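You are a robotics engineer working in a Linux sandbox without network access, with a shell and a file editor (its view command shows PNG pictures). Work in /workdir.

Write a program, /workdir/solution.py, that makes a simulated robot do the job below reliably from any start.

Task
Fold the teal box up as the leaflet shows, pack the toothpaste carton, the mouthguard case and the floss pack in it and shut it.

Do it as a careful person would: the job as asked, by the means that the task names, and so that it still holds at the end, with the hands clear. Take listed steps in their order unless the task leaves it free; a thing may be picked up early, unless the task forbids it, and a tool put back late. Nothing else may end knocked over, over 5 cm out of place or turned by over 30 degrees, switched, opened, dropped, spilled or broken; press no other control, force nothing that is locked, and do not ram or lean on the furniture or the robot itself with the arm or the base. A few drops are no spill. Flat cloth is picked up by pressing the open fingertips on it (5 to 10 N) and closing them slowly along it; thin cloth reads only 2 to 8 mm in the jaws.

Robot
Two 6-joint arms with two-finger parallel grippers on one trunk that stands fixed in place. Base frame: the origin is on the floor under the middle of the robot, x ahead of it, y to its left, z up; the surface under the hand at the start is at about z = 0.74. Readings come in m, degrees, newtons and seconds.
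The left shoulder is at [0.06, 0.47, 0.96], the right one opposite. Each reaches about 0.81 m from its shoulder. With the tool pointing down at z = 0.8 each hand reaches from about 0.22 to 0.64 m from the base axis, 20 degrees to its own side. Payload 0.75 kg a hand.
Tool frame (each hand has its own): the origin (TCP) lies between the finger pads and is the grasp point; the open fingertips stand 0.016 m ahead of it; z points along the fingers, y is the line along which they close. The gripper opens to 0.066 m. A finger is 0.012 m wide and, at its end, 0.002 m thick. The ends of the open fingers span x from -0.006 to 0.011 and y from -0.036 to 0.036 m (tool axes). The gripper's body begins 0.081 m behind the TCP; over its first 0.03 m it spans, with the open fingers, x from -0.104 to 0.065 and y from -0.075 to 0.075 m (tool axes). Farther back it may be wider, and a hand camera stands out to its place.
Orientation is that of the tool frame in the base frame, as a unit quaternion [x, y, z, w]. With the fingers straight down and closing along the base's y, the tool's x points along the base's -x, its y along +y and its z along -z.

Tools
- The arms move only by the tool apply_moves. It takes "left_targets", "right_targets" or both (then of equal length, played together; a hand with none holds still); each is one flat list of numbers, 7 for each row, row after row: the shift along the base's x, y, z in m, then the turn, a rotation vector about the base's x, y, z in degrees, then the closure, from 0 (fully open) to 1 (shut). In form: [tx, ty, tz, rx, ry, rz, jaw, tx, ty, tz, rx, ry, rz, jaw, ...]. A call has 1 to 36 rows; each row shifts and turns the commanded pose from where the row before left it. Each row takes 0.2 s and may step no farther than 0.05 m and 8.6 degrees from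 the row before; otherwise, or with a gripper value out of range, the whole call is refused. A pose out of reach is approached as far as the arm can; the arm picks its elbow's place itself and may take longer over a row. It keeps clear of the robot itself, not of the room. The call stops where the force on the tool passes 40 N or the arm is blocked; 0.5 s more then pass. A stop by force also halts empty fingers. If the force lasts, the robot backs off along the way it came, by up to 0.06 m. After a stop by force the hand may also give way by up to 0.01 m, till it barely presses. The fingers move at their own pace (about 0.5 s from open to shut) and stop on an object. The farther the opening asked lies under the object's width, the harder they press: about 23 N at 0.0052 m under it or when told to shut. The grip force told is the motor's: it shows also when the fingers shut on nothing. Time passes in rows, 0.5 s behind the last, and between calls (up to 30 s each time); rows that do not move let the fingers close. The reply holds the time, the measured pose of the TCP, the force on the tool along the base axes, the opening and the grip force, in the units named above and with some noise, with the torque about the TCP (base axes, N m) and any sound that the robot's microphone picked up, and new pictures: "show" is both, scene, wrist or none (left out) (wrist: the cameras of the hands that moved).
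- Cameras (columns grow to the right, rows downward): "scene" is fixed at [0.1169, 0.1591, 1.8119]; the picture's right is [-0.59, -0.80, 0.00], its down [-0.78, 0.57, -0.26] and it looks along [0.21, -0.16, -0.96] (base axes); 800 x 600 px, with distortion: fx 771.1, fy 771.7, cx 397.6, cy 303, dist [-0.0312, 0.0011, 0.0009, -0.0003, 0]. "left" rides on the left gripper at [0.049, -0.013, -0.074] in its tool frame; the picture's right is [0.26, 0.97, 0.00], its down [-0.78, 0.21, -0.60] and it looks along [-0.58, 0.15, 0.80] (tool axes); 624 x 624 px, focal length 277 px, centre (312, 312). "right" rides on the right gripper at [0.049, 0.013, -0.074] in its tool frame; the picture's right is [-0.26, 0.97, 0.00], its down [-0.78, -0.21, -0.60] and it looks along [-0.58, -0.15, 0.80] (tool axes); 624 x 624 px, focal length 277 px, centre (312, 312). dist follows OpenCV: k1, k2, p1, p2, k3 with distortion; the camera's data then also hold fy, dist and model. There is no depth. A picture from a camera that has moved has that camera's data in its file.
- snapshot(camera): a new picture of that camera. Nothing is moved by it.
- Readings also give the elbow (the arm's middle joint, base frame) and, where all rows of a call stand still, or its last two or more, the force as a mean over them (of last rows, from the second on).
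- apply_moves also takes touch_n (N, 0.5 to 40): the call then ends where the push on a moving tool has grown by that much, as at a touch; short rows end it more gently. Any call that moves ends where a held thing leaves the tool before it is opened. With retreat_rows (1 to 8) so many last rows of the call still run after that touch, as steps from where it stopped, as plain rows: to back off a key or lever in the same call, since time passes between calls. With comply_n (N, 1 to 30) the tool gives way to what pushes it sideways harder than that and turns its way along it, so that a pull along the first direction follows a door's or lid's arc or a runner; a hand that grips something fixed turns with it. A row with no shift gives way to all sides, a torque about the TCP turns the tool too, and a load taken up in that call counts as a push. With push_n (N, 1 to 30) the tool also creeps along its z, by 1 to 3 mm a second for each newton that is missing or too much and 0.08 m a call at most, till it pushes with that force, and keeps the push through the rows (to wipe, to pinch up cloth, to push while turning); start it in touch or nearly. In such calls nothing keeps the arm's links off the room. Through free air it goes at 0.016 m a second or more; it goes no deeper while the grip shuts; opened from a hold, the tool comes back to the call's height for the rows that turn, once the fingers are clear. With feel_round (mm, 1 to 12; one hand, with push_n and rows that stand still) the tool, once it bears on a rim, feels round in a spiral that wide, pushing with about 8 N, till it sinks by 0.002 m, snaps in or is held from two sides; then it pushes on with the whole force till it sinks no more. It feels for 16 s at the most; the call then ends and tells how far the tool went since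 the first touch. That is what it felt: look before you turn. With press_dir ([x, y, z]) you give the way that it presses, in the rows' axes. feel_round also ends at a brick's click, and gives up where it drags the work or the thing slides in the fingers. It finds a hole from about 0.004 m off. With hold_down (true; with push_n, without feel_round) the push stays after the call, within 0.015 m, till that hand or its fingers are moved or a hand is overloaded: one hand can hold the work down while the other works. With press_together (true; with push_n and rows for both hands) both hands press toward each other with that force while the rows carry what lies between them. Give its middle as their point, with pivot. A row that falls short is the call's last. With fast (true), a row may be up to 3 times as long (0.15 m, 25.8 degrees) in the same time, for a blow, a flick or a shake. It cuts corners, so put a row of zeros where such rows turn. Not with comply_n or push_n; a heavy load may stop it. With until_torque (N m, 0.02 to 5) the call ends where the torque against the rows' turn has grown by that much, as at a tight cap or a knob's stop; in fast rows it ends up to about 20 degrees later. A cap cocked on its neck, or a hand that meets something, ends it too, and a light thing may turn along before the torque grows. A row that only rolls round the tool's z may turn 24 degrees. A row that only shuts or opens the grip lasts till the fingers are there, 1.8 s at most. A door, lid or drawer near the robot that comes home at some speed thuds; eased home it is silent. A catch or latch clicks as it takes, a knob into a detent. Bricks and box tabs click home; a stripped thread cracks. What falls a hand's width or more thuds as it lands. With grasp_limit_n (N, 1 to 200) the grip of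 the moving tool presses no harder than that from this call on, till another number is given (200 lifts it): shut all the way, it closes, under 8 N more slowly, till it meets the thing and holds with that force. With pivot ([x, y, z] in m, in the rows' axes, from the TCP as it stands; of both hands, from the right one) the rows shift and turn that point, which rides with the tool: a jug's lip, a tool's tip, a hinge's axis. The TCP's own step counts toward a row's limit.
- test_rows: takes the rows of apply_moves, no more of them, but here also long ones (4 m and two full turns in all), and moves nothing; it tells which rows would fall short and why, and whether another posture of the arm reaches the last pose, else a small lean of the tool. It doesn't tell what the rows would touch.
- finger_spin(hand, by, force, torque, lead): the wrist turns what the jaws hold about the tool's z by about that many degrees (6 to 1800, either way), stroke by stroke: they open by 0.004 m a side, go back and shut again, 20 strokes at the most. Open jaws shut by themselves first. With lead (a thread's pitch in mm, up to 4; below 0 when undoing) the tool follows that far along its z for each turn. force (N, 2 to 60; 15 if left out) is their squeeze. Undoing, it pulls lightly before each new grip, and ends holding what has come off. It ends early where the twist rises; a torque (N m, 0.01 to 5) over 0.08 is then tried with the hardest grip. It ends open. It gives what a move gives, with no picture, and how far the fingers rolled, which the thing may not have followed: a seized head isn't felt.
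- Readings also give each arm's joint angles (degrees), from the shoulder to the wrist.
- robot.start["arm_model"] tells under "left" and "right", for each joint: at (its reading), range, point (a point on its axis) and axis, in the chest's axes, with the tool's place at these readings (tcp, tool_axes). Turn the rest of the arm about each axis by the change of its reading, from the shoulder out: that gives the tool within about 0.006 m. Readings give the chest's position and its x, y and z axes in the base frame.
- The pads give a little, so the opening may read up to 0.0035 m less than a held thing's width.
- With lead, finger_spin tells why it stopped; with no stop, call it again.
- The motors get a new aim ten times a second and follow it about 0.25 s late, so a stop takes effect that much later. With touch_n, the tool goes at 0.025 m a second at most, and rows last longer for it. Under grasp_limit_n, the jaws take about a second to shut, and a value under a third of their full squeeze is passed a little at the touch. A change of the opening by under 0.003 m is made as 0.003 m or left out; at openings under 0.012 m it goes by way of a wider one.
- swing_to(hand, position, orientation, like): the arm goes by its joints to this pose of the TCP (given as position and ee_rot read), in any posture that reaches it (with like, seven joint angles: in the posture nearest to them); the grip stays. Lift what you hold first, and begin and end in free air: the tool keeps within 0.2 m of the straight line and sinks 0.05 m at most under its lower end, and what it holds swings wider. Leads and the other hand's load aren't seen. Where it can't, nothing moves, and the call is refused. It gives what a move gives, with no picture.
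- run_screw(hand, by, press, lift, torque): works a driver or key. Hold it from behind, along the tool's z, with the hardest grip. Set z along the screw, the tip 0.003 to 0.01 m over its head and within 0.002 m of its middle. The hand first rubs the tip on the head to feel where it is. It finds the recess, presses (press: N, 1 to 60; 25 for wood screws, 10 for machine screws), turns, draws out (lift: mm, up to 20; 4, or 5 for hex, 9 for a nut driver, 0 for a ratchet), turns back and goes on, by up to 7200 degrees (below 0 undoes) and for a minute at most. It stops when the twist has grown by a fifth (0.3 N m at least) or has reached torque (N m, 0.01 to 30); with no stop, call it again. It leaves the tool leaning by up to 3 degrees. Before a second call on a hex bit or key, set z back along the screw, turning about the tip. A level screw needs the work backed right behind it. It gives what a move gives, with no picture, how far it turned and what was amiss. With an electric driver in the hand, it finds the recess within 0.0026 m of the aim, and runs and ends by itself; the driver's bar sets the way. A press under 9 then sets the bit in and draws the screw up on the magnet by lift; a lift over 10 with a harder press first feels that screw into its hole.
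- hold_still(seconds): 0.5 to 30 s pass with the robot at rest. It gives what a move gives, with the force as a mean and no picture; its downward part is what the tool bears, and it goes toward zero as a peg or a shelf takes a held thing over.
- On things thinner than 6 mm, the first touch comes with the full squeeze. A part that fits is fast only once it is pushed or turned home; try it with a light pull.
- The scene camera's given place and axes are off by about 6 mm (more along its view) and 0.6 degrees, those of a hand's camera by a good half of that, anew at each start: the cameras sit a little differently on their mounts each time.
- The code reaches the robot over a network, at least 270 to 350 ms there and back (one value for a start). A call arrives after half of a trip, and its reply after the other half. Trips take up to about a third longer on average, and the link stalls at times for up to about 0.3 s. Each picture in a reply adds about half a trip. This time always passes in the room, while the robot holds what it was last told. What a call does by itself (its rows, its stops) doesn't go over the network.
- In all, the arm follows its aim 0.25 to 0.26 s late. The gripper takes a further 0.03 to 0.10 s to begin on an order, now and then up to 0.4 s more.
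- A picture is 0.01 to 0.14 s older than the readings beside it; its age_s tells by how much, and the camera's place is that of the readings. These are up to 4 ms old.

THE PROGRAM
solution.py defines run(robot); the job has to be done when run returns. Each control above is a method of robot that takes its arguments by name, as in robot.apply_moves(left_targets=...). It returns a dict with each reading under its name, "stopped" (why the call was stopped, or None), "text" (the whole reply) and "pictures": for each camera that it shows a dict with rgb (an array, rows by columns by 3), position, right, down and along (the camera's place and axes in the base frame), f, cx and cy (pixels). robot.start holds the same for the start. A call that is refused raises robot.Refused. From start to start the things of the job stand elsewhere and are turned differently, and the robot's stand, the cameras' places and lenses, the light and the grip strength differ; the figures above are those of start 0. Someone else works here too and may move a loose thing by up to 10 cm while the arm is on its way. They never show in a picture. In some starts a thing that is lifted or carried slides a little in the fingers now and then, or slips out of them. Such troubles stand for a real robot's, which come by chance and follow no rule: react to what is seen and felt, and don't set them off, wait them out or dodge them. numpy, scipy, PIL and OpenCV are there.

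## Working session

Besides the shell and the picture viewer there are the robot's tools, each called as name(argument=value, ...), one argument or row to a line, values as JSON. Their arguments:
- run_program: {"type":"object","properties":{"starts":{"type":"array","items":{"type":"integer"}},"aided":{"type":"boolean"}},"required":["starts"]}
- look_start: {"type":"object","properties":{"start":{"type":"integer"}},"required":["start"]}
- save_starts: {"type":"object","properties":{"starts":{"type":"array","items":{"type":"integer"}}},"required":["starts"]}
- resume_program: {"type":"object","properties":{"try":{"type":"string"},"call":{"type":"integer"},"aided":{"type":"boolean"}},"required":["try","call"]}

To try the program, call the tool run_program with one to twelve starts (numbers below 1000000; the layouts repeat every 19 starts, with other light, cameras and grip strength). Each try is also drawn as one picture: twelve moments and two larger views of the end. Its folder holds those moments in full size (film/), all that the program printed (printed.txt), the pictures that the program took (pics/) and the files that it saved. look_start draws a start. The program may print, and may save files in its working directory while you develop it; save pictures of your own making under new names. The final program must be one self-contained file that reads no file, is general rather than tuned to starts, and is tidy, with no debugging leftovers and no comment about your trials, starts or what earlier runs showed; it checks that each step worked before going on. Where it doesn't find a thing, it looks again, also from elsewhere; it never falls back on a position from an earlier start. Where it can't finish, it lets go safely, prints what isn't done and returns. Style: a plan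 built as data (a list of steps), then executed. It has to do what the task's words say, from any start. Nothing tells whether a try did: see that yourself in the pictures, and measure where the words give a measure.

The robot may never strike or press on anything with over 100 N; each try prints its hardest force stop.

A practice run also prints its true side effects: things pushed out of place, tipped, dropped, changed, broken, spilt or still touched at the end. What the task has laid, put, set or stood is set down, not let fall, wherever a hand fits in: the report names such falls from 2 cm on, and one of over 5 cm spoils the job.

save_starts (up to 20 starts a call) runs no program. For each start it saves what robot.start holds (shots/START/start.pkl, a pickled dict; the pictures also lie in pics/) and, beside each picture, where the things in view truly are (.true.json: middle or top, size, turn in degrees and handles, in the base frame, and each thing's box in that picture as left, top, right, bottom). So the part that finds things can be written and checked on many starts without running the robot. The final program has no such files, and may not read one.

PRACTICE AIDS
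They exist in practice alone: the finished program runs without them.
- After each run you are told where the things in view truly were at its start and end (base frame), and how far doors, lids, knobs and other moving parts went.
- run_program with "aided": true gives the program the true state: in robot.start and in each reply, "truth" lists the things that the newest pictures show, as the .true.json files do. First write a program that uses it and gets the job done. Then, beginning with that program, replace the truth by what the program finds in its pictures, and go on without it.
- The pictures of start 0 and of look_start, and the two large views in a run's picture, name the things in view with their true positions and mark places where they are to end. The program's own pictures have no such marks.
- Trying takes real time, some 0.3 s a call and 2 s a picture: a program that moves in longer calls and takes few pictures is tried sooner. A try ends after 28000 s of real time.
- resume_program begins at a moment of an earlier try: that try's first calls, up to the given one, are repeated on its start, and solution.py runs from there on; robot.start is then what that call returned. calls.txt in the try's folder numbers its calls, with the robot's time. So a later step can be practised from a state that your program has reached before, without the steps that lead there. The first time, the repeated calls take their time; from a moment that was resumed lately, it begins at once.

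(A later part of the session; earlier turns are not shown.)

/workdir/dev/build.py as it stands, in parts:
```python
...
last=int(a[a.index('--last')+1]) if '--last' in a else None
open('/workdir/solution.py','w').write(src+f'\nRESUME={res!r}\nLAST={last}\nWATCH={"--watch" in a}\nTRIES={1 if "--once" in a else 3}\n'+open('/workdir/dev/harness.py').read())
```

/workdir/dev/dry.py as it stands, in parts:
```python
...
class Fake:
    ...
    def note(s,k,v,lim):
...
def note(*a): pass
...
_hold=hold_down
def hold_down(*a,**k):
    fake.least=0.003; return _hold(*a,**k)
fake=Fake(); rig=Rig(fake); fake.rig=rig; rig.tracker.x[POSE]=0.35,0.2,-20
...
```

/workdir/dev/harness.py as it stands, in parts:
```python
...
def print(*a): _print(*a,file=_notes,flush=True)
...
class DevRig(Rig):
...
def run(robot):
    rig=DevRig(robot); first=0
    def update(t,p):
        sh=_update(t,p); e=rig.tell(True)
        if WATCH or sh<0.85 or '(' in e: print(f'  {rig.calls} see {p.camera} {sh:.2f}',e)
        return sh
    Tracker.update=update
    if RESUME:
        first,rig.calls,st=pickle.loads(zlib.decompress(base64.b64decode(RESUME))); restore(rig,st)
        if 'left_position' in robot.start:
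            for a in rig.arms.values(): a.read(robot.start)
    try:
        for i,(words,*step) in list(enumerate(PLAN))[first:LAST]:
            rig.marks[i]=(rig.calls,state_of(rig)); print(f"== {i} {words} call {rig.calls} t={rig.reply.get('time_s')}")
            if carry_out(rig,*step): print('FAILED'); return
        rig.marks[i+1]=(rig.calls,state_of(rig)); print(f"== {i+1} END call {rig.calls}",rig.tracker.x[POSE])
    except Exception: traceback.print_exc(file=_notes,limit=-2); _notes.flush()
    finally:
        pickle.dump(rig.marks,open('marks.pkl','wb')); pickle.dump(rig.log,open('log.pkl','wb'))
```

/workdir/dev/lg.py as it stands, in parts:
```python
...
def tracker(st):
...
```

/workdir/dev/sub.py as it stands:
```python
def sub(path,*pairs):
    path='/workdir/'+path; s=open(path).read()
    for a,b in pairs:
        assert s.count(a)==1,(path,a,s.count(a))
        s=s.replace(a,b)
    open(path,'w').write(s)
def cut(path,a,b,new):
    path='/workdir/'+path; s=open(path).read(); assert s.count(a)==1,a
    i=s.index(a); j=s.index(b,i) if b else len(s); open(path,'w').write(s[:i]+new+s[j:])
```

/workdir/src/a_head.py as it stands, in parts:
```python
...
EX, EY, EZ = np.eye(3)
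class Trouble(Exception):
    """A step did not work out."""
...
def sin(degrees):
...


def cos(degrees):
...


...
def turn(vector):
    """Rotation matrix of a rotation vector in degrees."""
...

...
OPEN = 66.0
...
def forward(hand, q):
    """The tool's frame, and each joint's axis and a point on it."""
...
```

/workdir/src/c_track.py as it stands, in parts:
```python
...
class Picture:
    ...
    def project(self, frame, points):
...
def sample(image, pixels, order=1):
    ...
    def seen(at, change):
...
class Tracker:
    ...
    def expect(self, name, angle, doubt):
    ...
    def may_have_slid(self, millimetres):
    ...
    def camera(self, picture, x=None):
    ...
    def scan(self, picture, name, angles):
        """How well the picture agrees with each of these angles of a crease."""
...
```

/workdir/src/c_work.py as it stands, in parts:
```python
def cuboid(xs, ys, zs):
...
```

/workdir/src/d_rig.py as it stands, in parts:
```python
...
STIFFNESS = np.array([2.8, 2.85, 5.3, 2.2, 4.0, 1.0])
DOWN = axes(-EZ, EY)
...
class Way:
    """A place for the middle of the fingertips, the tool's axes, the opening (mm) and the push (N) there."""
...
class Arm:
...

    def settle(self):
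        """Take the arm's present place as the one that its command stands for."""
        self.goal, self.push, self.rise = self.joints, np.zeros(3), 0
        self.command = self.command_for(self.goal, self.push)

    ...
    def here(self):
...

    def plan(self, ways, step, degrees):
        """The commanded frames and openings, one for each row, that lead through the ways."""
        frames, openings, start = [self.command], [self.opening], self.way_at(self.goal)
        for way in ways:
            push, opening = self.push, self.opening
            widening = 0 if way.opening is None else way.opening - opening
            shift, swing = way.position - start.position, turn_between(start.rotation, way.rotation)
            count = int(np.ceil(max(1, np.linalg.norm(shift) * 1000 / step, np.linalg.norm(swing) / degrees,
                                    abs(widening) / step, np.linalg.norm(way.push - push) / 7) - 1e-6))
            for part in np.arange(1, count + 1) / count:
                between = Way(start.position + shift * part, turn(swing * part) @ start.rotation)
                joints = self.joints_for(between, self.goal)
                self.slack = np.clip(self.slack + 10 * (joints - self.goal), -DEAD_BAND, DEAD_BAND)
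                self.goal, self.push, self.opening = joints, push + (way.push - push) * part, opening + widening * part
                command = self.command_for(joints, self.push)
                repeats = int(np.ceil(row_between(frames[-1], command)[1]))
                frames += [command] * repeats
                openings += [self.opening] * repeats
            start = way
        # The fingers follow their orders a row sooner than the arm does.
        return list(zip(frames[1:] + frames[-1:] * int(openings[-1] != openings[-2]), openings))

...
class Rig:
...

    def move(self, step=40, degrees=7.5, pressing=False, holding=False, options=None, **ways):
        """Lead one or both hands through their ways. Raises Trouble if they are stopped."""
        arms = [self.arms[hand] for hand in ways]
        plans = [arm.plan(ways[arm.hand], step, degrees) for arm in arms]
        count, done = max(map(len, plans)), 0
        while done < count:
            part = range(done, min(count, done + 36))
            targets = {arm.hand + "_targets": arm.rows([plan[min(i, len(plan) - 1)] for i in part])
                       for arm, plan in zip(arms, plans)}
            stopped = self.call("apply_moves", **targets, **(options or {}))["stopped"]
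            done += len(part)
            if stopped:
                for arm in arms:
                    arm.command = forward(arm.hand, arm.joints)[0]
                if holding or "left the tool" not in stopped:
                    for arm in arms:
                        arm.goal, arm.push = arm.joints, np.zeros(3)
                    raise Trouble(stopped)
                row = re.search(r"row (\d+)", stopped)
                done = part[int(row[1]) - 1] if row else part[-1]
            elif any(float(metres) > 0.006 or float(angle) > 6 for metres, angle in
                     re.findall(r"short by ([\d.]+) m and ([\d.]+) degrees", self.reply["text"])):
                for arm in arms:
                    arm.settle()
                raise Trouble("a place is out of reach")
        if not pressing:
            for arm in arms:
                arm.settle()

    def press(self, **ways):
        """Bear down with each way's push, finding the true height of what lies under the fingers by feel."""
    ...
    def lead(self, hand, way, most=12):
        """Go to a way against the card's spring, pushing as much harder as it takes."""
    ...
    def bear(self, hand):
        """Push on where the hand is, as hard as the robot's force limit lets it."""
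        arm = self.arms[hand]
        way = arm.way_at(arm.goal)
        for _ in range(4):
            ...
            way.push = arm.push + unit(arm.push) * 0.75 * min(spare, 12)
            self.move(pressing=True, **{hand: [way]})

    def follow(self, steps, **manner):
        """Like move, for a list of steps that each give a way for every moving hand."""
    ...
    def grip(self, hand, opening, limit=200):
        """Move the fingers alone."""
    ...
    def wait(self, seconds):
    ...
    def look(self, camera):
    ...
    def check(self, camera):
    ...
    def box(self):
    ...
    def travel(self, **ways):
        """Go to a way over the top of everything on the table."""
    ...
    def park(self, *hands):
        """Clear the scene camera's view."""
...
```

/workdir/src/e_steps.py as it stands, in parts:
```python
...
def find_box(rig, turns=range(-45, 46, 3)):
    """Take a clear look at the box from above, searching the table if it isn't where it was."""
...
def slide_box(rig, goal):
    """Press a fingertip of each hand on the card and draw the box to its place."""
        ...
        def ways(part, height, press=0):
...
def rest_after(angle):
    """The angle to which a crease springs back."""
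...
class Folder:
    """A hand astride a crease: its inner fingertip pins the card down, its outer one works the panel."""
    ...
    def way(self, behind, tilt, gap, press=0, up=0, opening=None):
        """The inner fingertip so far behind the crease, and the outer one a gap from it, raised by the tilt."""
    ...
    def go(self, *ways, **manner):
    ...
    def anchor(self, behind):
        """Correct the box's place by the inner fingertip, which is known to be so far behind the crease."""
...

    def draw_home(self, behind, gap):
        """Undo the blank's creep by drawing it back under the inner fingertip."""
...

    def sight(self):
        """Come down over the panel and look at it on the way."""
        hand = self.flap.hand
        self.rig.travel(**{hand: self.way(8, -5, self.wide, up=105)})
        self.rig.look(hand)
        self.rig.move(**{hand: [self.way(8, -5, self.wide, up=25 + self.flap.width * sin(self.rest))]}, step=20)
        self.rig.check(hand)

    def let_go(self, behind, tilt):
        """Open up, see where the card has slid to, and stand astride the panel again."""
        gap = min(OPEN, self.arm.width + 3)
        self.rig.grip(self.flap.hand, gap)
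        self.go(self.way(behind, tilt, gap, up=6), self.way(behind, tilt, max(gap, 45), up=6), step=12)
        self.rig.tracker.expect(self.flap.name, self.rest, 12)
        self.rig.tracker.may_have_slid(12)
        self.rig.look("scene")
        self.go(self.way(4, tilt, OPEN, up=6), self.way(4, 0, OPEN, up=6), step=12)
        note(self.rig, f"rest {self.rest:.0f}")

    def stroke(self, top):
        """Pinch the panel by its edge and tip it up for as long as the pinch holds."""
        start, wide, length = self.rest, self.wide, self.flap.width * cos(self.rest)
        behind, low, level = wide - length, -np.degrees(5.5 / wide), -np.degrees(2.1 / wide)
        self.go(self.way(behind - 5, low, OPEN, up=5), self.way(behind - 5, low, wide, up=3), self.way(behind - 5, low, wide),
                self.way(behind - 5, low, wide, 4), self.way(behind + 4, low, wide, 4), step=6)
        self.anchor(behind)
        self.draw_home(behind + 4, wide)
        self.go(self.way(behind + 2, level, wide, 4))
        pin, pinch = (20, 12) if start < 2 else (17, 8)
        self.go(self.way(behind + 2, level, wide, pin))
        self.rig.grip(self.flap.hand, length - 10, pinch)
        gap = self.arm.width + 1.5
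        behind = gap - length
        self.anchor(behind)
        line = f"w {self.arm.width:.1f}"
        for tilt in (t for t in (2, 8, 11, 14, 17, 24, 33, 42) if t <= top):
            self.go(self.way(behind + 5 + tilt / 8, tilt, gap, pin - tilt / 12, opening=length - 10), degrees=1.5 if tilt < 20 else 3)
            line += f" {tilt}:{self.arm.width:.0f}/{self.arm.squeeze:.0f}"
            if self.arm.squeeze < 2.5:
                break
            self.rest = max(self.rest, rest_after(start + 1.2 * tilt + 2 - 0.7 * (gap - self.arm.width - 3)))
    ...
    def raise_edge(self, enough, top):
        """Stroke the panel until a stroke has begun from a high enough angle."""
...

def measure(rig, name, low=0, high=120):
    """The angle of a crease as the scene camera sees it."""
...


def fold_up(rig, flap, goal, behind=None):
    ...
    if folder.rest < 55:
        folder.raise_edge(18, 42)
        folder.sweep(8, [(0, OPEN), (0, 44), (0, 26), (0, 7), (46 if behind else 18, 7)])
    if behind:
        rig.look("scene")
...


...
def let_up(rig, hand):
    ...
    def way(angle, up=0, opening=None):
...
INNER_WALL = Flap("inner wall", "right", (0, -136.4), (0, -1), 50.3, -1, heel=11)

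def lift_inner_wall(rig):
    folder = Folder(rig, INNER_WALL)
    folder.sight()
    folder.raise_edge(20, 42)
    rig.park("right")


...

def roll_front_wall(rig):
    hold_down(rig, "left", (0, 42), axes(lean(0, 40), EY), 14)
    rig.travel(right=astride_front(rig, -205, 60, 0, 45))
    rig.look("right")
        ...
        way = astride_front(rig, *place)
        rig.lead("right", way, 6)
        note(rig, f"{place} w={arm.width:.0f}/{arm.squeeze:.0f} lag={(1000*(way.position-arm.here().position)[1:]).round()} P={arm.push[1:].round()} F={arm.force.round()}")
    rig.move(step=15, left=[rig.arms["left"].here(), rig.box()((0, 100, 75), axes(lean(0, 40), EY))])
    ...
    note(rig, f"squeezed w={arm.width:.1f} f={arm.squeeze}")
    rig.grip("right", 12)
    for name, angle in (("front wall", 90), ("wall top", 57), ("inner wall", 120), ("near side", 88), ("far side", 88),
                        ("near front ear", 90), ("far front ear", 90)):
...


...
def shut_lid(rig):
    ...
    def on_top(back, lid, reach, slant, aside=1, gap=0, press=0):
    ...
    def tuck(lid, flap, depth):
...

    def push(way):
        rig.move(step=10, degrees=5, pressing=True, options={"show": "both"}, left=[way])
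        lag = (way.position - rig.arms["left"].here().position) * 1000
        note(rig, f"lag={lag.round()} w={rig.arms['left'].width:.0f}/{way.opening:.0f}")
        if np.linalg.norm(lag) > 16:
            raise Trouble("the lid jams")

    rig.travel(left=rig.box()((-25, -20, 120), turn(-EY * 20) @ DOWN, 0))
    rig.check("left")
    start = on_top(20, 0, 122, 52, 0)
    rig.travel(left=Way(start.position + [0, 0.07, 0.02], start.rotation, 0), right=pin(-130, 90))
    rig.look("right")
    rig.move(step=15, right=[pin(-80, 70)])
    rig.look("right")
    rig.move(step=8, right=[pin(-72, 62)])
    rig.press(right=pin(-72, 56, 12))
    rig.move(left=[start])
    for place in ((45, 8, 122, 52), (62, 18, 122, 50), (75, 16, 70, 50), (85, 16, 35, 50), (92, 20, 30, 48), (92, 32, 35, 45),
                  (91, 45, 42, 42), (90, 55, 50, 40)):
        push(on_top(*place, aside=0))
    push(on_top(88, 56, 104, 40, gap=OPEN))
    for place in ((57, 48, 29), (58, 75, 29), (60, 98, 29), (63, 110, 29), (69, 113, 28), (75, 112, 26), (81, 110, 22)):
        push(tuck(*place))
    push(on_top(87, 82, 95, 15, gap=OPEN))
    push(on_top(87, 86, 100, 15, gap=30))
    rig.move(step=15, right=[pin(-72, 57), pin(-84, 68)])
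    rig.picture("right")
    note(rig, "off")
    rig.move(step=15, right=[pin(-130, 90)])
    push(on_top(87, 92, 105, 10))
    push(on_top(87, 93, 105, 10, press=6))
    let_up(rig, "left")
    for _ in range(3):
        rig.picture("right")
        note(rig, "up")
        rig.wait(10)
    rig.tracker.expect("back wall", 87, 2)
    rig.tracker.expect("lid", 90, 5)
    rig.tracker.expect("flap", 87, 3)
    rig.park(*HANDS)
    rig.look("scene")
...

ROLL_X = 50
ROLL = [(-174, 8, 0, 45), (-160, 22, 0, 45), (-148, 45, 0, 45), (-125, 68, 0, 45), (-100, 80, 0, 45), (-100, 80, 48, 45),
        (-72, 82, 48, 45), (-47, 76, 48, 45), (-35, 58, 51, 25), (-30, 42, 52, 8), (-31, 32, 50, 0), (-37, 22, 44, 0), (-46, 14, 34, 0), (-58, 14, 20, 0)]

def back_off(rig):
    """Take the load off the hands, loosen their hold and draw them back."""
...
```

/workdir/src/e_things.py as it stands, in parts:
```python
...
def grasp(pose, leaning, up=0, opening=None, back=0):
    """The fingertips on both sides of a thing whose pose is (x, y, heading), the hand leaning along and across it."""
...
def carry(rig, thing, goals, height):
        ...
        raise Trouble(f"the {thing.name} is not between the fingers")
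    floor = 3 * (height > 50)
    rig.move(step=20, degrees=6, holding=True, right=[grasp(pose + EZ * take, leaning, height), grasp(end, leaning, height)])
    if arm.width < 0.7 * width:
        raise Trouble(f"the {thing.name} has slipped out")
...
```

View /workdir/v/a.png

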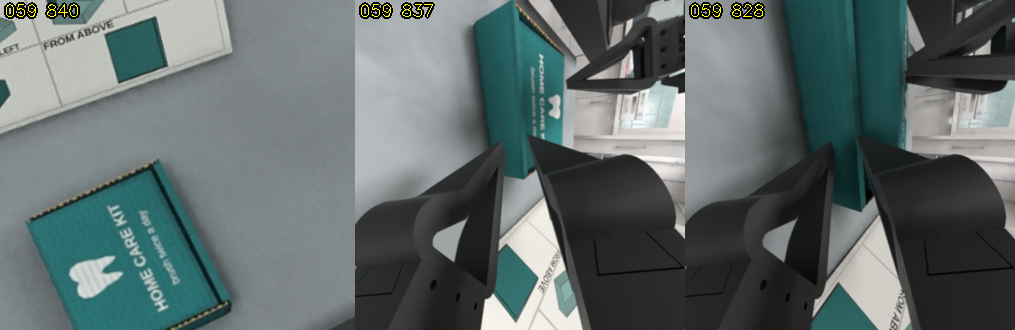

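```bash
cd /workdir && cp -r src /tmp/src_059 && python3 - <<'E'
import sys; sys.path.insert(0,'dev')
from sub import sub,cut
# ---- force cap
sub('src/d_rig.py',
('''    def settle(self):
''','''    def bearable(self, push, most):
        """The push, cut back so that the force which the robot reads, friction included, stays under most."""
        tool, joint_axes, points = forward(self.hand, self.goal)
        slopes = np.hstack([np.cross(joint_axes, tool[:3, 3] - points), joint_axes])
        friction = np.linalg.lstsq(slopes, STIFFNESS * self.slack, rcond=0.02)[0][:3]
        return next((part * push for part in np.linspace(1, 0.45, 12)
                     if np.linalg.norm(part * push + friction) <= most), 0.45 * push)

    def settle(self):
'''),
('def plan(self, ways, step, degrees):','def plan(self, ways, step, degrees, most):'),
('''                self.goal, self.push, self.opening = joints, push + (way.push - push) * part, opening + widening * part
''','''                self.goal, self.opening = joints, opening + widening * part
                self.push = self.bearable(push + (way.push - push) * part, most)
'''),
('holding=False, options=None, **ways):','holding=False, most=None, options=None, **ways):'),
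('''        plans = [arm.plan(ways[arm.hand], step, degrees) for arm in arms]
''','''        most = most or max(26, 33 - 3 * self.attempt)
        plans = [arm.plan(ways[arm.hand], step, degrees, most) for arm in arms]
'''),
('''            self.move(pressing=True, **{hand: [way]})

    def follow''','''            self.move(pressing=True, most=np.inf, **{hand: [way]})

    def follow'''),
)
# ---- folder
cut('src/e_steps.py','    def draw_home(self','    def sight(self)','')
cut('src/e_steps.py','    def sight(self)','def measure(','''    def sight(self):
        """Come down over the panel and look at it on the way."""
        hand = self.flap.hand
        self.rig.travel(**{hand: self.way(8, -5, self.wide, up=105)})
        self.rig.check(hand)
        self.rig.move(**{hand: [self.way(8, -5, self.wide, up=25 + self.flap.width * sin(self.rest))]}, step=20)
        self.rig.look(hand)

    def undo_creep(self):
        if np.hypot(*(self.rig.box().pose - self.home)[:2]) > 0.018:
            note(self.rig, "crept")
            self.rig.travel(**{self.flap.hand: self.way(8, 0, OPEN, up=105)})
            find_box(self.rig)
            slide_box(self.rig, self.home)
            self.sight()

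    def let_go(self, behind, tilt):
        """Open up, see where the card has slid to, and stand astride the panel again."""
        gap = min(OPEN, self.arm.width + 3)
        self.rig.grip(self.flap.hand, gap)
        self.go(self.way(behind, tilt, gap, up=6), self.way(behind, tilt, max(gap, 45), up=6), step=12)
        self.rig.tracker.expect(self.flap.name, self.rest, 12)
        self.rig.tracker.may_have_slid(12)
        self.rig.look("scene")
        self.go(self.way(4, tilt, OPEN, up=6), self.way(4, 0, OPEN, up=6), step=12)
        note(self.rig, f"rest {self.rest:.0f}")

    def stroke(self):
        """Pinch the panel by its edge and tip it up for as long as the pinch holds."""
        self.undo_creep()
        start, wide, length = self.rest, self.wide, self.flap.width * cos(self.rest)
        behind, low, level = wide - length, -np.degrees(5.5 / wide), -np.degrees(2.1 / wide)
        clear = min(behind - 5, wide - self.flap.width - 3)
        self.go(self.way(clear, low, OPEN, up=5), self.way(clear, low, wide, up=3), self.way(clear, low, wide),
                self.way(clear, low, wide, 4), self.way(behind + 4, low, wide, 4), step=6)
        self.anchor(behind)
        self.go(self.way(behind + 2, level, wide, 4))
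        pin, pinch = (20, FIRST_PINCH) if start < 2 else (17, 8)
        self.go(self.way(behind + 2, level, wide, pin))
        narrowest = length - 10 - start / 5
        self.rig.grip(self.flap.hand, narrowest, pinch)
        gap = self.arm.width + 1.5
        behind = gap - length
        self.anchor(behind)
        line = f"w {self.arm.width:.1f} P{-self.arm.push[2]:.0f}/{pinch}"
        for tilt in (2, 8, 11, 14, 17, 24, 33, 42):
            self.go(self.way(behind + 5 + tilt / 8, tilt, gap, pin - tilt / 12, opening=narrowest), degrees=1.5 if tilt < 20 else 3)
            line += f" {tilt}:{self.arm.width:.0f}/{self.arm.squeeze:.0f}"
            if self.arm.squeeze < 2.5:
                break
            self.rest = max(self.rest, rest_after(start + 1.2 * tilt + 2 - 0.7 * (gap - self.arm.width - 3)))
        self.rig.wait(0.5)
        note(self.rig, line)
        self.let_go(behind + 5 + tilt / 8 + (self.arm.width - gap) / 2, tilt)

    def sweep(self, behind, path):
        """Pin the card and lead the outer finger along a path of tilts and gaps. Returns whether it took the panel along."""
        self.undo_creep()
        self.rig.tracker.expect(self.flap.name, 75, 15)
        self.go(self.way(behind, 3, OPEN, up=4), step=12)
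        self.rig.press(**{self.flap.hand: self.way(behind, 3, OPEN, 8)})
        line = "sweep"
        for tilt, gap in path:
            self.go(self.way(behind, tilt, gap, 15, opening=self.arm.opening), degrees=5)
            if gap != self.arm.opening:
                self.rig.grip(self.flap.hand, gap, 14 if gap else 8)
            line += f" {self.arm.width:.0f}/{self.arm.squeeze:.0f}"
            if not 1.5 < self.arm.width < max(gap + 8, 30):
                note(self.rig, line + " NO")
                length = self.arm.width - behind
                self.rest = np.clip(np.degrees(np.arccos(min(1, length / self.flap.width))), 15, 32) if length > 0 else 3
                self.let_go(behind + (self.arm.width - gap) / 2, tilt)
                self.sight()
                return False
        self.rig.wait(1)
        note(self.rig, line)
        gap = self.arm.width + 3
        self.rig.grip(self.flap.hand, gap)
        self.go(self.way(behind, tilt, gap, 10), self.way(behind, tilt / 2, 40, 10), self.way(behind, 0, OPEN, 6),
                self.way(behind, 0, OPEN, up=5), step=8)
        self.arm.settle()
        self.rest = 70
        self.rig.tracker.may_have_slid(15)
        return True

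    def stand_up(self, bend):
        """Stroke the panel until it is steep enough to be swept upright, and bend it on by so much."""
        for count in range(1, 13):
            ripe = self.rest >= 18 or count % 4 == 0
            self.stroke()
            if ripe and self.sweep(8, [(0, OPEN), (0, 44), (0, 26), (0, 7), (0, 0), (bend, 7)]):
                return
        raise Trouble(f"the {self.flap.name} does not lift")


''')
sub('src/e_steps.py',
('''        folder.raise_edge(18, 42)
        folder.sweep(8, [(0, OPEN), (0, 44), (0, 26), (0, 7), (46 if behind else 18, 7)])
''','''        folder.stand_up(46 if behind else 18)
'''),
('''    folder = Folder(rig, INNER_WALL)
    folder.sight()
    folder.raise_edge(20, 42)
    rig.park("right")
''','''    """Stroke the inner wall until a finger fits under it."""
    folder = Folder(rig, INNER_WALL)
    if folder.rest < 30:
        folder.sight()
        for _ in range(8):
            start = folder.rest
            folder.stroke()
            if start >= 20 or folder.rest >= 32:
                break
        rig.tracker.expect("inner wall", 35, 12)
        rig.park("right")
'''),
('''        rig.lead("right", way, 6)
''','''        rig.lead("right", way, 10)
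'''),
('''    rig.grip("right", 12)
    for name, angle in (("front wall", 90), ("wall top", 57)''','''    if arm.width < 4.5:
        rig.tracker.expect("inner wall", 3, 12)
    if arm.width < 8.5:
        raise Trouble("the inner wall is not rolled in")
    rig.grip("right", 12)
    for name, angle in (("front wall", 90), ("wall top", 57)'''),
('''        try:
            roll_front_wall(rig)
''','''        lift_inner_wall(rig)
        try:
            roll_front_wall(rig)
'''),
)
cut('src/e_steps.py','ROLL = [','def back_off','''ROLL = [(-174, 8, 0, 45), (-160, 22, 0, 45), (-148, 45, 10, 45), (-125, 68, 30, 45), (-100, 82, 48, 45), (-76, 91, 56, 45),
        (-54, 85, 56, 45), (-43, 71, 51, 30), (-41, 56, 46, 20), (-43, 43, 40, 10), (-47, 33, 34, 0), (-53, 25, 27, 0),
        (-58, 17, 21, 0)]
FIRST_PINCH = 12


''')
# ---- lid
cut('src/e_steps.py','    def push(way):','ROLL_X = 50','''    def push(way):
        rig.move(step=10, degrees=5, pressing=True, left=[way])
        lag = (way.position - rig.arms["left"].here().position) * 1000
        note(rig, f"lid lag={lag.round()} w={rig.arms['left'].width:.0f}/{way.opening:.0f}")
        if np.linalg.norm(lag) > 16:
            raise Trouble("the lid jams")
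        gone.append(way)

    rig.travel(left=rig.box()((-25, -20, 120), turn(-EY * 20) @ DOWN, 0))
    rig.check("left")
    gone = [on_top(20, 0, 122, 52, 0)]
    rig.travel(left=Way(gone[0].position + [0, 0.07, 0.02], gone[0].rotation, 0), right=pin(-130, 90))
    rig.look("right")
    rig.move(step=15, right=[pin(-80, 70)])
    rig.look("right")
    for name, angle in (("back wall", 45), ("lid", 40), ("flap", 60)):
        rig.tracker.expect(name, angle, 12)
    try:
        rig.move(step=8, right=[pin(-72, 62)])
        rig.press(right=pin(-72, 56, 12))
        rig.move(left=gone)
        for place in ((45, 8, 122, 52), (62, 18, 122, 50), (75, 16, 70, 50), (85, 16, 35, 50), (92, 20, 30, 48),
                      (92, 32, 35, 45), (91, 45, 42, 42), (90, 55, 50, 40)):
            push(on_top(*place, aside=0))
        push(on_top(88, 56, 104, 40, gap=OPEN))
        for place in ((57, 48, 29), (58, 75, 29), (60, 98, 29), (63, 110, 29), (69, 113, 28), (75, 112, 26), (81, 110, 22)):
            push(tuck(*place))
        push(on_top(87, 82, 95, 15, gap=OPEN))
        push(on_top(87, 86, 100, 15, gap=30))
    except Trouble:
        rig.move(step=12, degrees=5, left=gone[::-1])
        raise
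    finally:
        rig.move(step=15, right=[pin(-72, 57), pin(-84, 68), pin(-130, 90)])
    push(on_top(87, 92, 105, 10))
    push(on_top(87, 93, 105, 10, press=3))
    let_up(rig, "left")
    rig.wait(3)
    rig.tracker.may_have_slid(6)
    rig.look("right")
    rig.tracker.expect("back wall", 87, 12)
    angles = np.arange(68, 100, 2)
    lid = angles[rig.tracker.scan(rig.seen, "lid", angles).argmax()]
    find_box(rig)
    strip = rig.box()(cuboid(range(-60, 61, 5), (-58, -52, -46), (57,)) * 1000, DOWN).position
    covered = sample(rig.seen.teal, rig.seen.project(rig.tracker.camera(rig.seen), strip)).mean()
    note(rig, f"shut? lid {lid} covered {covered:.2f}")
    if lid < 85 or covered < 0.8:
        rig.tracker.expect("back wall", 45, 12)
        raise Trouble("the lid does not stay shut")


''')
sub('src/e_things.py',
('''    floor = 3 * (height > 50)
''','''    floor = 3 * (height > 50)
    rig.move(step=1.5 if leaning[1] else 4, right=[grasp(pose + EZ * take, leaning, 12)])
'''))
sub('dev/harness.py',("    rig=DevRig(robot); first=0\n","    rig=DevRig(robot); first=0\n    if 'pictures' in robot.start and 'scene' in robot.start['pictures']: globals()['FIRST_PINCH']=(8,12)[int(robot.start['pictures']['scene']['rgb'].sum())%2]\n"))
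E
grep -n "max(gap + 8" src/e_steps.py; python3 dev/dry.py 2>&1 | tail -22 | cut -c1-220
```

```text
171:            if not 1.5 < self.arm.width < max(gap + 8, 30):
0 get_ready  t=4 {}
1 set_aside toothpaste carton t=26 {'r leaflet': (-29.9, 10)}
2 set_aside mouthguard case t=52 {}
3 set_aside floss pack t=80 {'r leaflet': (11.3, 6)}
4 fold_up far side t=187 {}
5 fold_up near side t=294 {'l far side': (4.0, 61), 'l far back ear': (7.7, 63)}
6 fold_ears  t=373 {'hands': (37.3, 22)}
7 fold_ears  t=450 {}
8 lift_inner_wall  t=506 {}
Traceback (most recent call last):
  File "/workdir/dev/dry.py", line 82, in <module>
    if __name__=='__main__': go(PLAN,int(sys.argv[1]) if len(sys.argv)>1 else 0)
                             ~~^^^^^^^^^^^^^^^^^^^^^^^^^^^^^^^^^^^^^^^^^^^^^^^^^
  File "/workdir/dev/dry.py", line 80, in go
    else: f(rig,*a)
          ~^^^^^^^^
  File "<string>", line 390, in lock_front_wall
  File "<string>", line 339, in roll_front_wall
Trouble: the inner wall is not rolled in
```

```bash
cd /workdir && python3 - <<'E'
import sys; sys.path.insert(0,'dev')
from sub import sub,cut
sub('src/e_steps.py',
('(0, 7), (0, 0), (bend, 7)]','(0, 7), (0, 0), (0, 7), (bend, 7)]'),
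('''            self.rig.travel(**{self.flap.hand: self.way(8, 0, OPEN, up=105)})
            find_box''','''            find_box'''))
sub('dev/dry.py',("    fake.least=0.003; return _hold(*a,**k)","    fake.least=0.009 if a[2]==(0,42) else 0.003; return _hold(*a,**k)"),
("        else: f(rig,*a)\n","        else:\n            try: f(rig,*a)\n            except AttributeError as e: print(e)\n"))
E
python3 dev/dry.py 8 2>&1 | tail -22 | cut -c1-220
```

```text
8 lift_inner_wall  t=508 {}
9 lock_front_wall  t=567 {'hands': (20.2, 23), 'forearm': (19.3, 24)}
10 fold_up flap t=656 {}
11 fold_up far wing t=750 {}
12 fold_up near wing t=859 {'l far wing': (3.8, 62)}
13 raise_back_wall  t=911 {'hands': (27.5, 17), 'forearm': (36.1, 17), 'l flap': (6.5, 17)}
14 pack toothpaste carton t=935 {'r leaflet': (-29.4, 6)}
15 pack mouthguard case t=962 {}
16 pack floss pack t=988 {}
17 push_box  t=1005 {'r front wall': (1.3, 3), 'r wall top': (-0.2, 3), 'r inner wall': (1.7, 3)}
'NoneType' object has no attribute 'camera'
18 shut_lid  t=1061 {'hands': (28.6, 23)}
```

```bash
cd /workdir && sed -i 's/else 3}/else 4}/' dev/build.py && python3 dev/build.py && python3 -m py_compile solution.py
```

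```text
(no output)
```

run_program(
  starts=[114,115,116,117,118,119,120,121,122,123,124,131],
  aided=true,
)

```text
start 114: the program ran to its end; ended at 1068 s after 569 calls; force stops 0; side effects: wj kit front is still touched; wj kit roll is still touched; wj kit inner is still touched; wj kit lid is still touched; wj kit right dust is still touched; wj kit right front ear is still touched; picture: runs/060_start114/film.png
truly, at the start (base frame, m): teal box middle [0.332, 0.114, 0.741], turned -10.0 degrees; toothpaste carton middle [0.253, -0.136, 0.753], turned -16.0 degrees; teal box inside top [0.332, 0.116, 0.743], turned -10.0 degrees; mouthguard case middle [0.487, -0.256, 0.752], turned 124.0 degrees; floss pack middle [0.434, -0.159, 0.75], turned -126.0 degrees; teal box front wall middle [0.313, 0.013, 0.741], turned to -0.0 degrees (shut 90.0, open 0.0); teal box right side middle [0.443, 0.094, 0.741], turned to -0.0 degrees (shut 90.0, open 0.0); teal box back wall middle [0.35, 0.216, 0.741], turned to -0.0 degrees (shut 90.0, open 0.0); teal box left side middle [0.22, 0.134, 0.741], turned to -0.0 degrees (shut 90.0, open 0.0); teal box wall top middle [0.308, -0.017, 0.741], turned to -0.0 degrees (shut 90.0, open 0.0); teal box right front ear middle [0.425, -0.007, 0.741], turned to -0.0 degrees (shut 90.0, open 0.0); teal box right back ear middle [0.461, 0.195, 0.741], turned to 0.0 degrees (shut 90.0, open 0.0); teal box left front ear middle [0.202, 0.034, 0.741], turned to -0.0 degrees (shut 90.0, open 0.0); teal box inner wall middle [0.303, -0.046, 0.741], turned to -0.0 degrees (shut 90.0, open 0.0); teal box left back ear middle [0.239, 0.235, 0.741], turned to 0.0 degrees (shut 90.0, open 0.0); teal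 box lid middle [0.368, 0.312, 0.741], turned to 0.0 degrees (shut 90.0, open 0.0)
truly, at the end (base frame, m): teal box middle [0.251, -0.479, 0.93], turned 81.0 degrees; toothpaste carton middle [0.539, -0.395, 0.753], turned -89.0 degrees; teal box inside top [0.249, -0.478, 0.929], turned 81.0 degrees; mouthguard case middle [0.426, -0.442, 0.752], turned 0.0 degrees; floss pack middle [0.3, -0.329, 0.75], turned -91.0 degrees; teal box right front ear middle [0.267, -0.469, 1.037], turned to 67.2 degrees (shut 90.0, open 0.0); teal box inner wall middle [0.266, -0.54, 1.035], turned to 111.3 degrees (shut 90.0, open 0.0); teal box front wall middle [0.286, -0.53, 1.011], turned to 14.8 degrees (shut 90.0, open 0.0); teal box wall top middle [0.291, -0.544, 1.037], turned to 3.3 degrees (shut 90.0, open 0.0); teal box left front ear middle [0.251, -0.569, 0.972], turned to 82.0 degrees (shut 90.0, open 0.0); teal box right side middle [0.238, -0.404, 0.984], turned to 85.2 degrees (shut 90.0, open 0.0); teal box left side middle [0.215, -0.556, 0.899], turned to 90.3 degrees (shut 90.0, open 0.0); teal box right back ear middle [0.203, -0.394, 0.914], turned to 90.7 degrees (shut 90.0, open 0.0); teal box left back ear middle [0.191, -0.496, 0.859], turned to 94.7 degrees (shut 90.0, open 0.0); teal box back wall middle [0.207, -0.428, 0.851], turned to 2.8 degrees (shut 90.0, open 0.0); teal box right lid wing middle [0.19, -0.289, 0.819], turned to -1.8 degrees (shut 90.0, open 0.0)
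truly, parts that move: teal box front wall turns from 90 (shut) to 0 (open) degrees: -0 at the start, -4.9 to 92 on the way, 14.8 at the end; teal box right side turns from 90 (shut) to 0 (open) degrees: -0 at the start, -0 to 146.6 on the way, 85.2 at the end; teal box back wall turns from 90 (shut) to 0 (open) degrees: -0 at the start, -1.1 to 3 on the way, 2.8 at the end; teal box left side turns from 90 (shut) to 0 (open) degrees: -0 at the start, -0 to 143.2 on the way, 90.3 at the end; teal box wall top turns from 90 (shut) to 0 (open) degrees: -0 at the start, -3.4 to 58.7 on the way, 3.3 at the end; teal box right front ear turns from 90 (shut) to 0 (open) degrees: -0 at the start, -22.5 to 151.4 on the way, 67.2 at the end; teal box right back ear turns from 90 (shut) to 0 (open) degrees: 0 at the start, -22.7 to 161.5 on the way, 90.7 at the end; teal box left front ear turns from 90 (shut) to 0 (open) degrees: -0 at the start, -13.7 to 152.1 on the way, 82 at the end

start 115: the program ran to its end; ended at 1187 s after 655 calls; force stops 3, the hardest at 44 N; side effects: none; picture: runs/060_start115/film.png
truly, at the start (base frame, m): teal box middle [0.346, 0.132, 0.741], turned -2.0 degrees; toothpaste carton middle [0.464, -0.172, 0.753], turned -1.0 degrees; teal box inside top [0.346, 0.134, 0.743], turned -2.0 degrees; mouthguard case middle [0.338, -0.139, 0.752], turned -31.0 degrees; floss pack middle [0.526, -0.018, 0.75], turned 177.0 degrees; teal box inner wall middle [0.341, -0.031, 0.741], turned to -0.0 degrees (shut 90.0, open 0.0); teal box wall top middle [0.342, -0.001, 0.741], turned to -0.0 degrees (shut 90.0, open 0.0); teal box front wall middle [0.343, 0.029, 0.741], turned to -0.0 degrees (shut 90.0, open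 0.0); teal box right front ear middle [0.456, 0.025, 0.741], turned to -0.0 degrees (shut 90.0, open 0.0); teal box back wall middle [0.35, 0.235, 0.741], turned to -0.0 degrees (shut 90.0, open 0.0); teal box right back ear middle [0.463, 0.23, 0.741], turned to 0.0 degrees (shut 90.0, open 0.0); teal box left front ear middle [0.23, 0.033, 0.741], turned to -0.0 degrees (shut 90.0, open 0.0); teal box lid middle [0.353, 0.333, 0.741], turned to 0.0 degrees (shut 90.0, open 0.0); teal box left back ear middle [0.237, 0.238, 0.741], turned to 0.0 degrees (shut 90.0, open 0.0); teal box right side middle [0.459, 0.128, 0.741], turned to -0.0 degrees (shut 90.0, open 0.0); teal box left side middle [0.233, 0.136, 0.741], turned to -0.0 degrees (shut 90.0, open 0.0)
truly, at the end (base frame, m): teal box middle [0.375, 0.028, 0.742], turned 3.0 degrees; toothpaste carton middle [0.522, -0.398, 0.753], turned 91.0 degrees; teal box inside top [0.375, 0.03, 0.743], turned 3.0 degrees; mouthguard case middle [0.419, -0.45, 0.752], turned -1.0 degrees; floss pack middle [0.513, -0.522, 0.75], turned -180.0 degrees; teal box right back ear middle [0.434, 0.104, 0.773], turned to 90.8 degrees (shut 90.0, open 0.0); teal box back wall middle [0.37, 0.131, 0.741], turned to -0.0 degrees (shut 90.0, open 0.0); teal box left back ear middle [0.31, 0.099, 0.772], turned to 89.5 degrees (shut 90.0, open 0.0); teal box inner wall middle [0.379, -0.058, 0.802], turned to 72.7 degrees (shut 90.0, open 0.0); teal box right front ear middle [0.441, -0.044, 0.773], turned to 85.3 degrees (shut 90.0, open 0.0); teal box wall top middle [0.38, -0.081, 0.787], turned to 29.1 degrees (shut 90.0, open 0.0); teal box right side middle [0.466, 0.033, 0.768], turned to 79.6 degrees (shut 90.0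, open 0.0); teal box front wall middle [0.379, -0.064, 0.763], turned to 52.9 degrees (shut 90.0, open 0.0); teal box lid middle [0.365, 0.229, 0.741], turned to 0.0 degrees (shut 90.0, open 0.0); teal box left side middle [0.285, 0.024, 0.768], turned to 82.6 degrees (shut 90.0, open 0.0); teal box left front ear middle [0.318, -0.049, 0.772], turned to 87.4 degrees (shut 90.0, open 0.0)
truly, parts that move: teal box inner wall turns from 90 (shut) to 0 (open) degrees: -0 at the start, -0 to 124.1 on the way, 72.7 at the end; teal box wall top turns from 90 (shut) to 0 (open) degrees: -0 at the start, -1.3 to 58.6 on the way, 29.1 at the end; teal box front wall turns from 90 (shut) to 0 (open) degrees: -0 at the start, -3.1 to 92.4 on the way, 52.9 at the end; teal box right front ear turns from 90 (shut) to 0 (open) degrees: -0 at the start, -3.8 to 149.9 on the way, 85.3 at the end; teal box back wall turns from 90 (shut) to 0 (open) degrees: -0 at the start, -1.3 to 2.7 on the way, -0 at the end; teal box right back ear turns from 90 (shut) to 0 (open) degrees: 0 at the start, -3.8 to 161.7 on the way, 90.8 at the end; teal box left front ear turns from 90 (shut) to 0 (open) degrees: -0 at the start, -16.2 to 152.7 on the way, 87.4 at the end; teal box lid turns from 90 (shut) to 0 (open) degrees: 0 at the start, -0.3 to 2.6 on the way, 0 at the end

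start 116: the program ran to its end; ended at 1037 s after 565 calls; force stops 3, the hardest at 48 N; side effects: wj kit roll is still touched; wj kit inner is still touched; picture: runs/060_start116/film.png
truly, at the start (base frame, m): teal box middle [0.325, 0.129, 0.741], turned 12.0 degrees; toothpaste carton middle [0.444, -0.095, 0.753], turned -7.0 degrees; teal box inside top [0.325, 0.131, 0.743], turned 12.0 degrees; mouthguard case middle [0.409, -0.198, 0.752], turned 62.0 degrees; floss pack middle [0.527, -0.234, 0.75], turned -80.0 degrees; teal box front wall middle [0.348, 0.029, 0.741], turned to -0.0 degrees (shut 90.0, open 0.0); teal box wall top middle [0.354, -0.001, 0.741], turned to -0.0 degrees (shut 90.0, open 0.0); teal box right side middle [0.436, 0.154, 0.741], turned to -0.0 degrees (shut 90.0, open 0.0); teal box inner wall middle [0.36, -0.029, 0.741], turned to -0.0 degrees (shut 90.0, open 0.0); teal box right front ear middle [0.458, 0.054, 0.741], turned to -0.0 degrees (shut 90.0, open 0.0); teal box left side middle [0.215, 0.105, 0.741], turned to -0.0 degrees (shut 90.0, open 0.0); teal box left front ear middle [0.237, 0.005, 0.741], turned to -0.0 degrees (shut 90.0, open 0.0); teal box back wall middle [0.303, 0.23, 0.741], turned to -0.0 degrees (shut 90.0, open 0.0); teal box right back ear middle [0.413, 0.254, 0.741], turned to 0.0 degrees (shut 90.0, open 0.0); teal box left back ear middle [0.193, 0.205, 0.741], turned to 0.0 degrees (shut 90.0, open 0.0); teal box lid middle [0.282, 0.326, 0.741], turned to 0.0 degrees (shut 90.0, open 0.0)
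truly, at the end (base frame, m): teal box middle [0.292, -0.559, 0.915], turned 91.0 degrees; toothpaste carton middle [0.531, -0.395, 0.753], turned 90.0 degrees; teal box inside top [0.289, -0.559, 0.914], turned 91.0 degrees; mouthguard case middle [0.422, -0.441, 0.752], turned 0.0 degrees; floss pack middle [0.298, -0.334, 0.75], turned -90.0 degrees; teal box inner wall middle [0.279, -0.557, 1.027], turned to 36.7 degrees (shut 90.0, open 0.0); teal box right front ear middle [0.305, -0.497, 0.994], turned to 84.9 degrees (shut 90.0, open 0.0); teal box wall top middle [0.308, -0.557, 1.031], turned to 42.1 degrees (shut 90.0, open 0.0); teal box front wall middle [0.321, -0.557, 1.005], turned to 53.6 degrees (shut 90.0, open 0.0); teal box right side middle [0.268, -0.47, 0.927], turned to 83.3 degrees (shut 90.0, open 0.0); teal box left front ear middle [0.305, -0.62, 0.997], turned to 85.6 degrees (shut 90.0, open 0.0); teal box right back ear middle [0.227, -0.5, 0.867], turned to 89.9 degrees (shut 90.0, open 0.0); teal box left side middle [0.27, -0.65, 0.93], turned to 80.7 degrees (shut 90.0, open 0.0); teal box left back ear middle [0.228, -0.623, 0.869], turned to 88.6 degrees (shut 90.0, open 0.0); teal box back wall middle [0.237, -0.561, 0.827], turned to 1.9 degrees (shut 90.0, open 0.0); teal box lid middle [0.177, -0.563, 0.75], turned to 7.3 degrees (shut 90.0, open 0.0)
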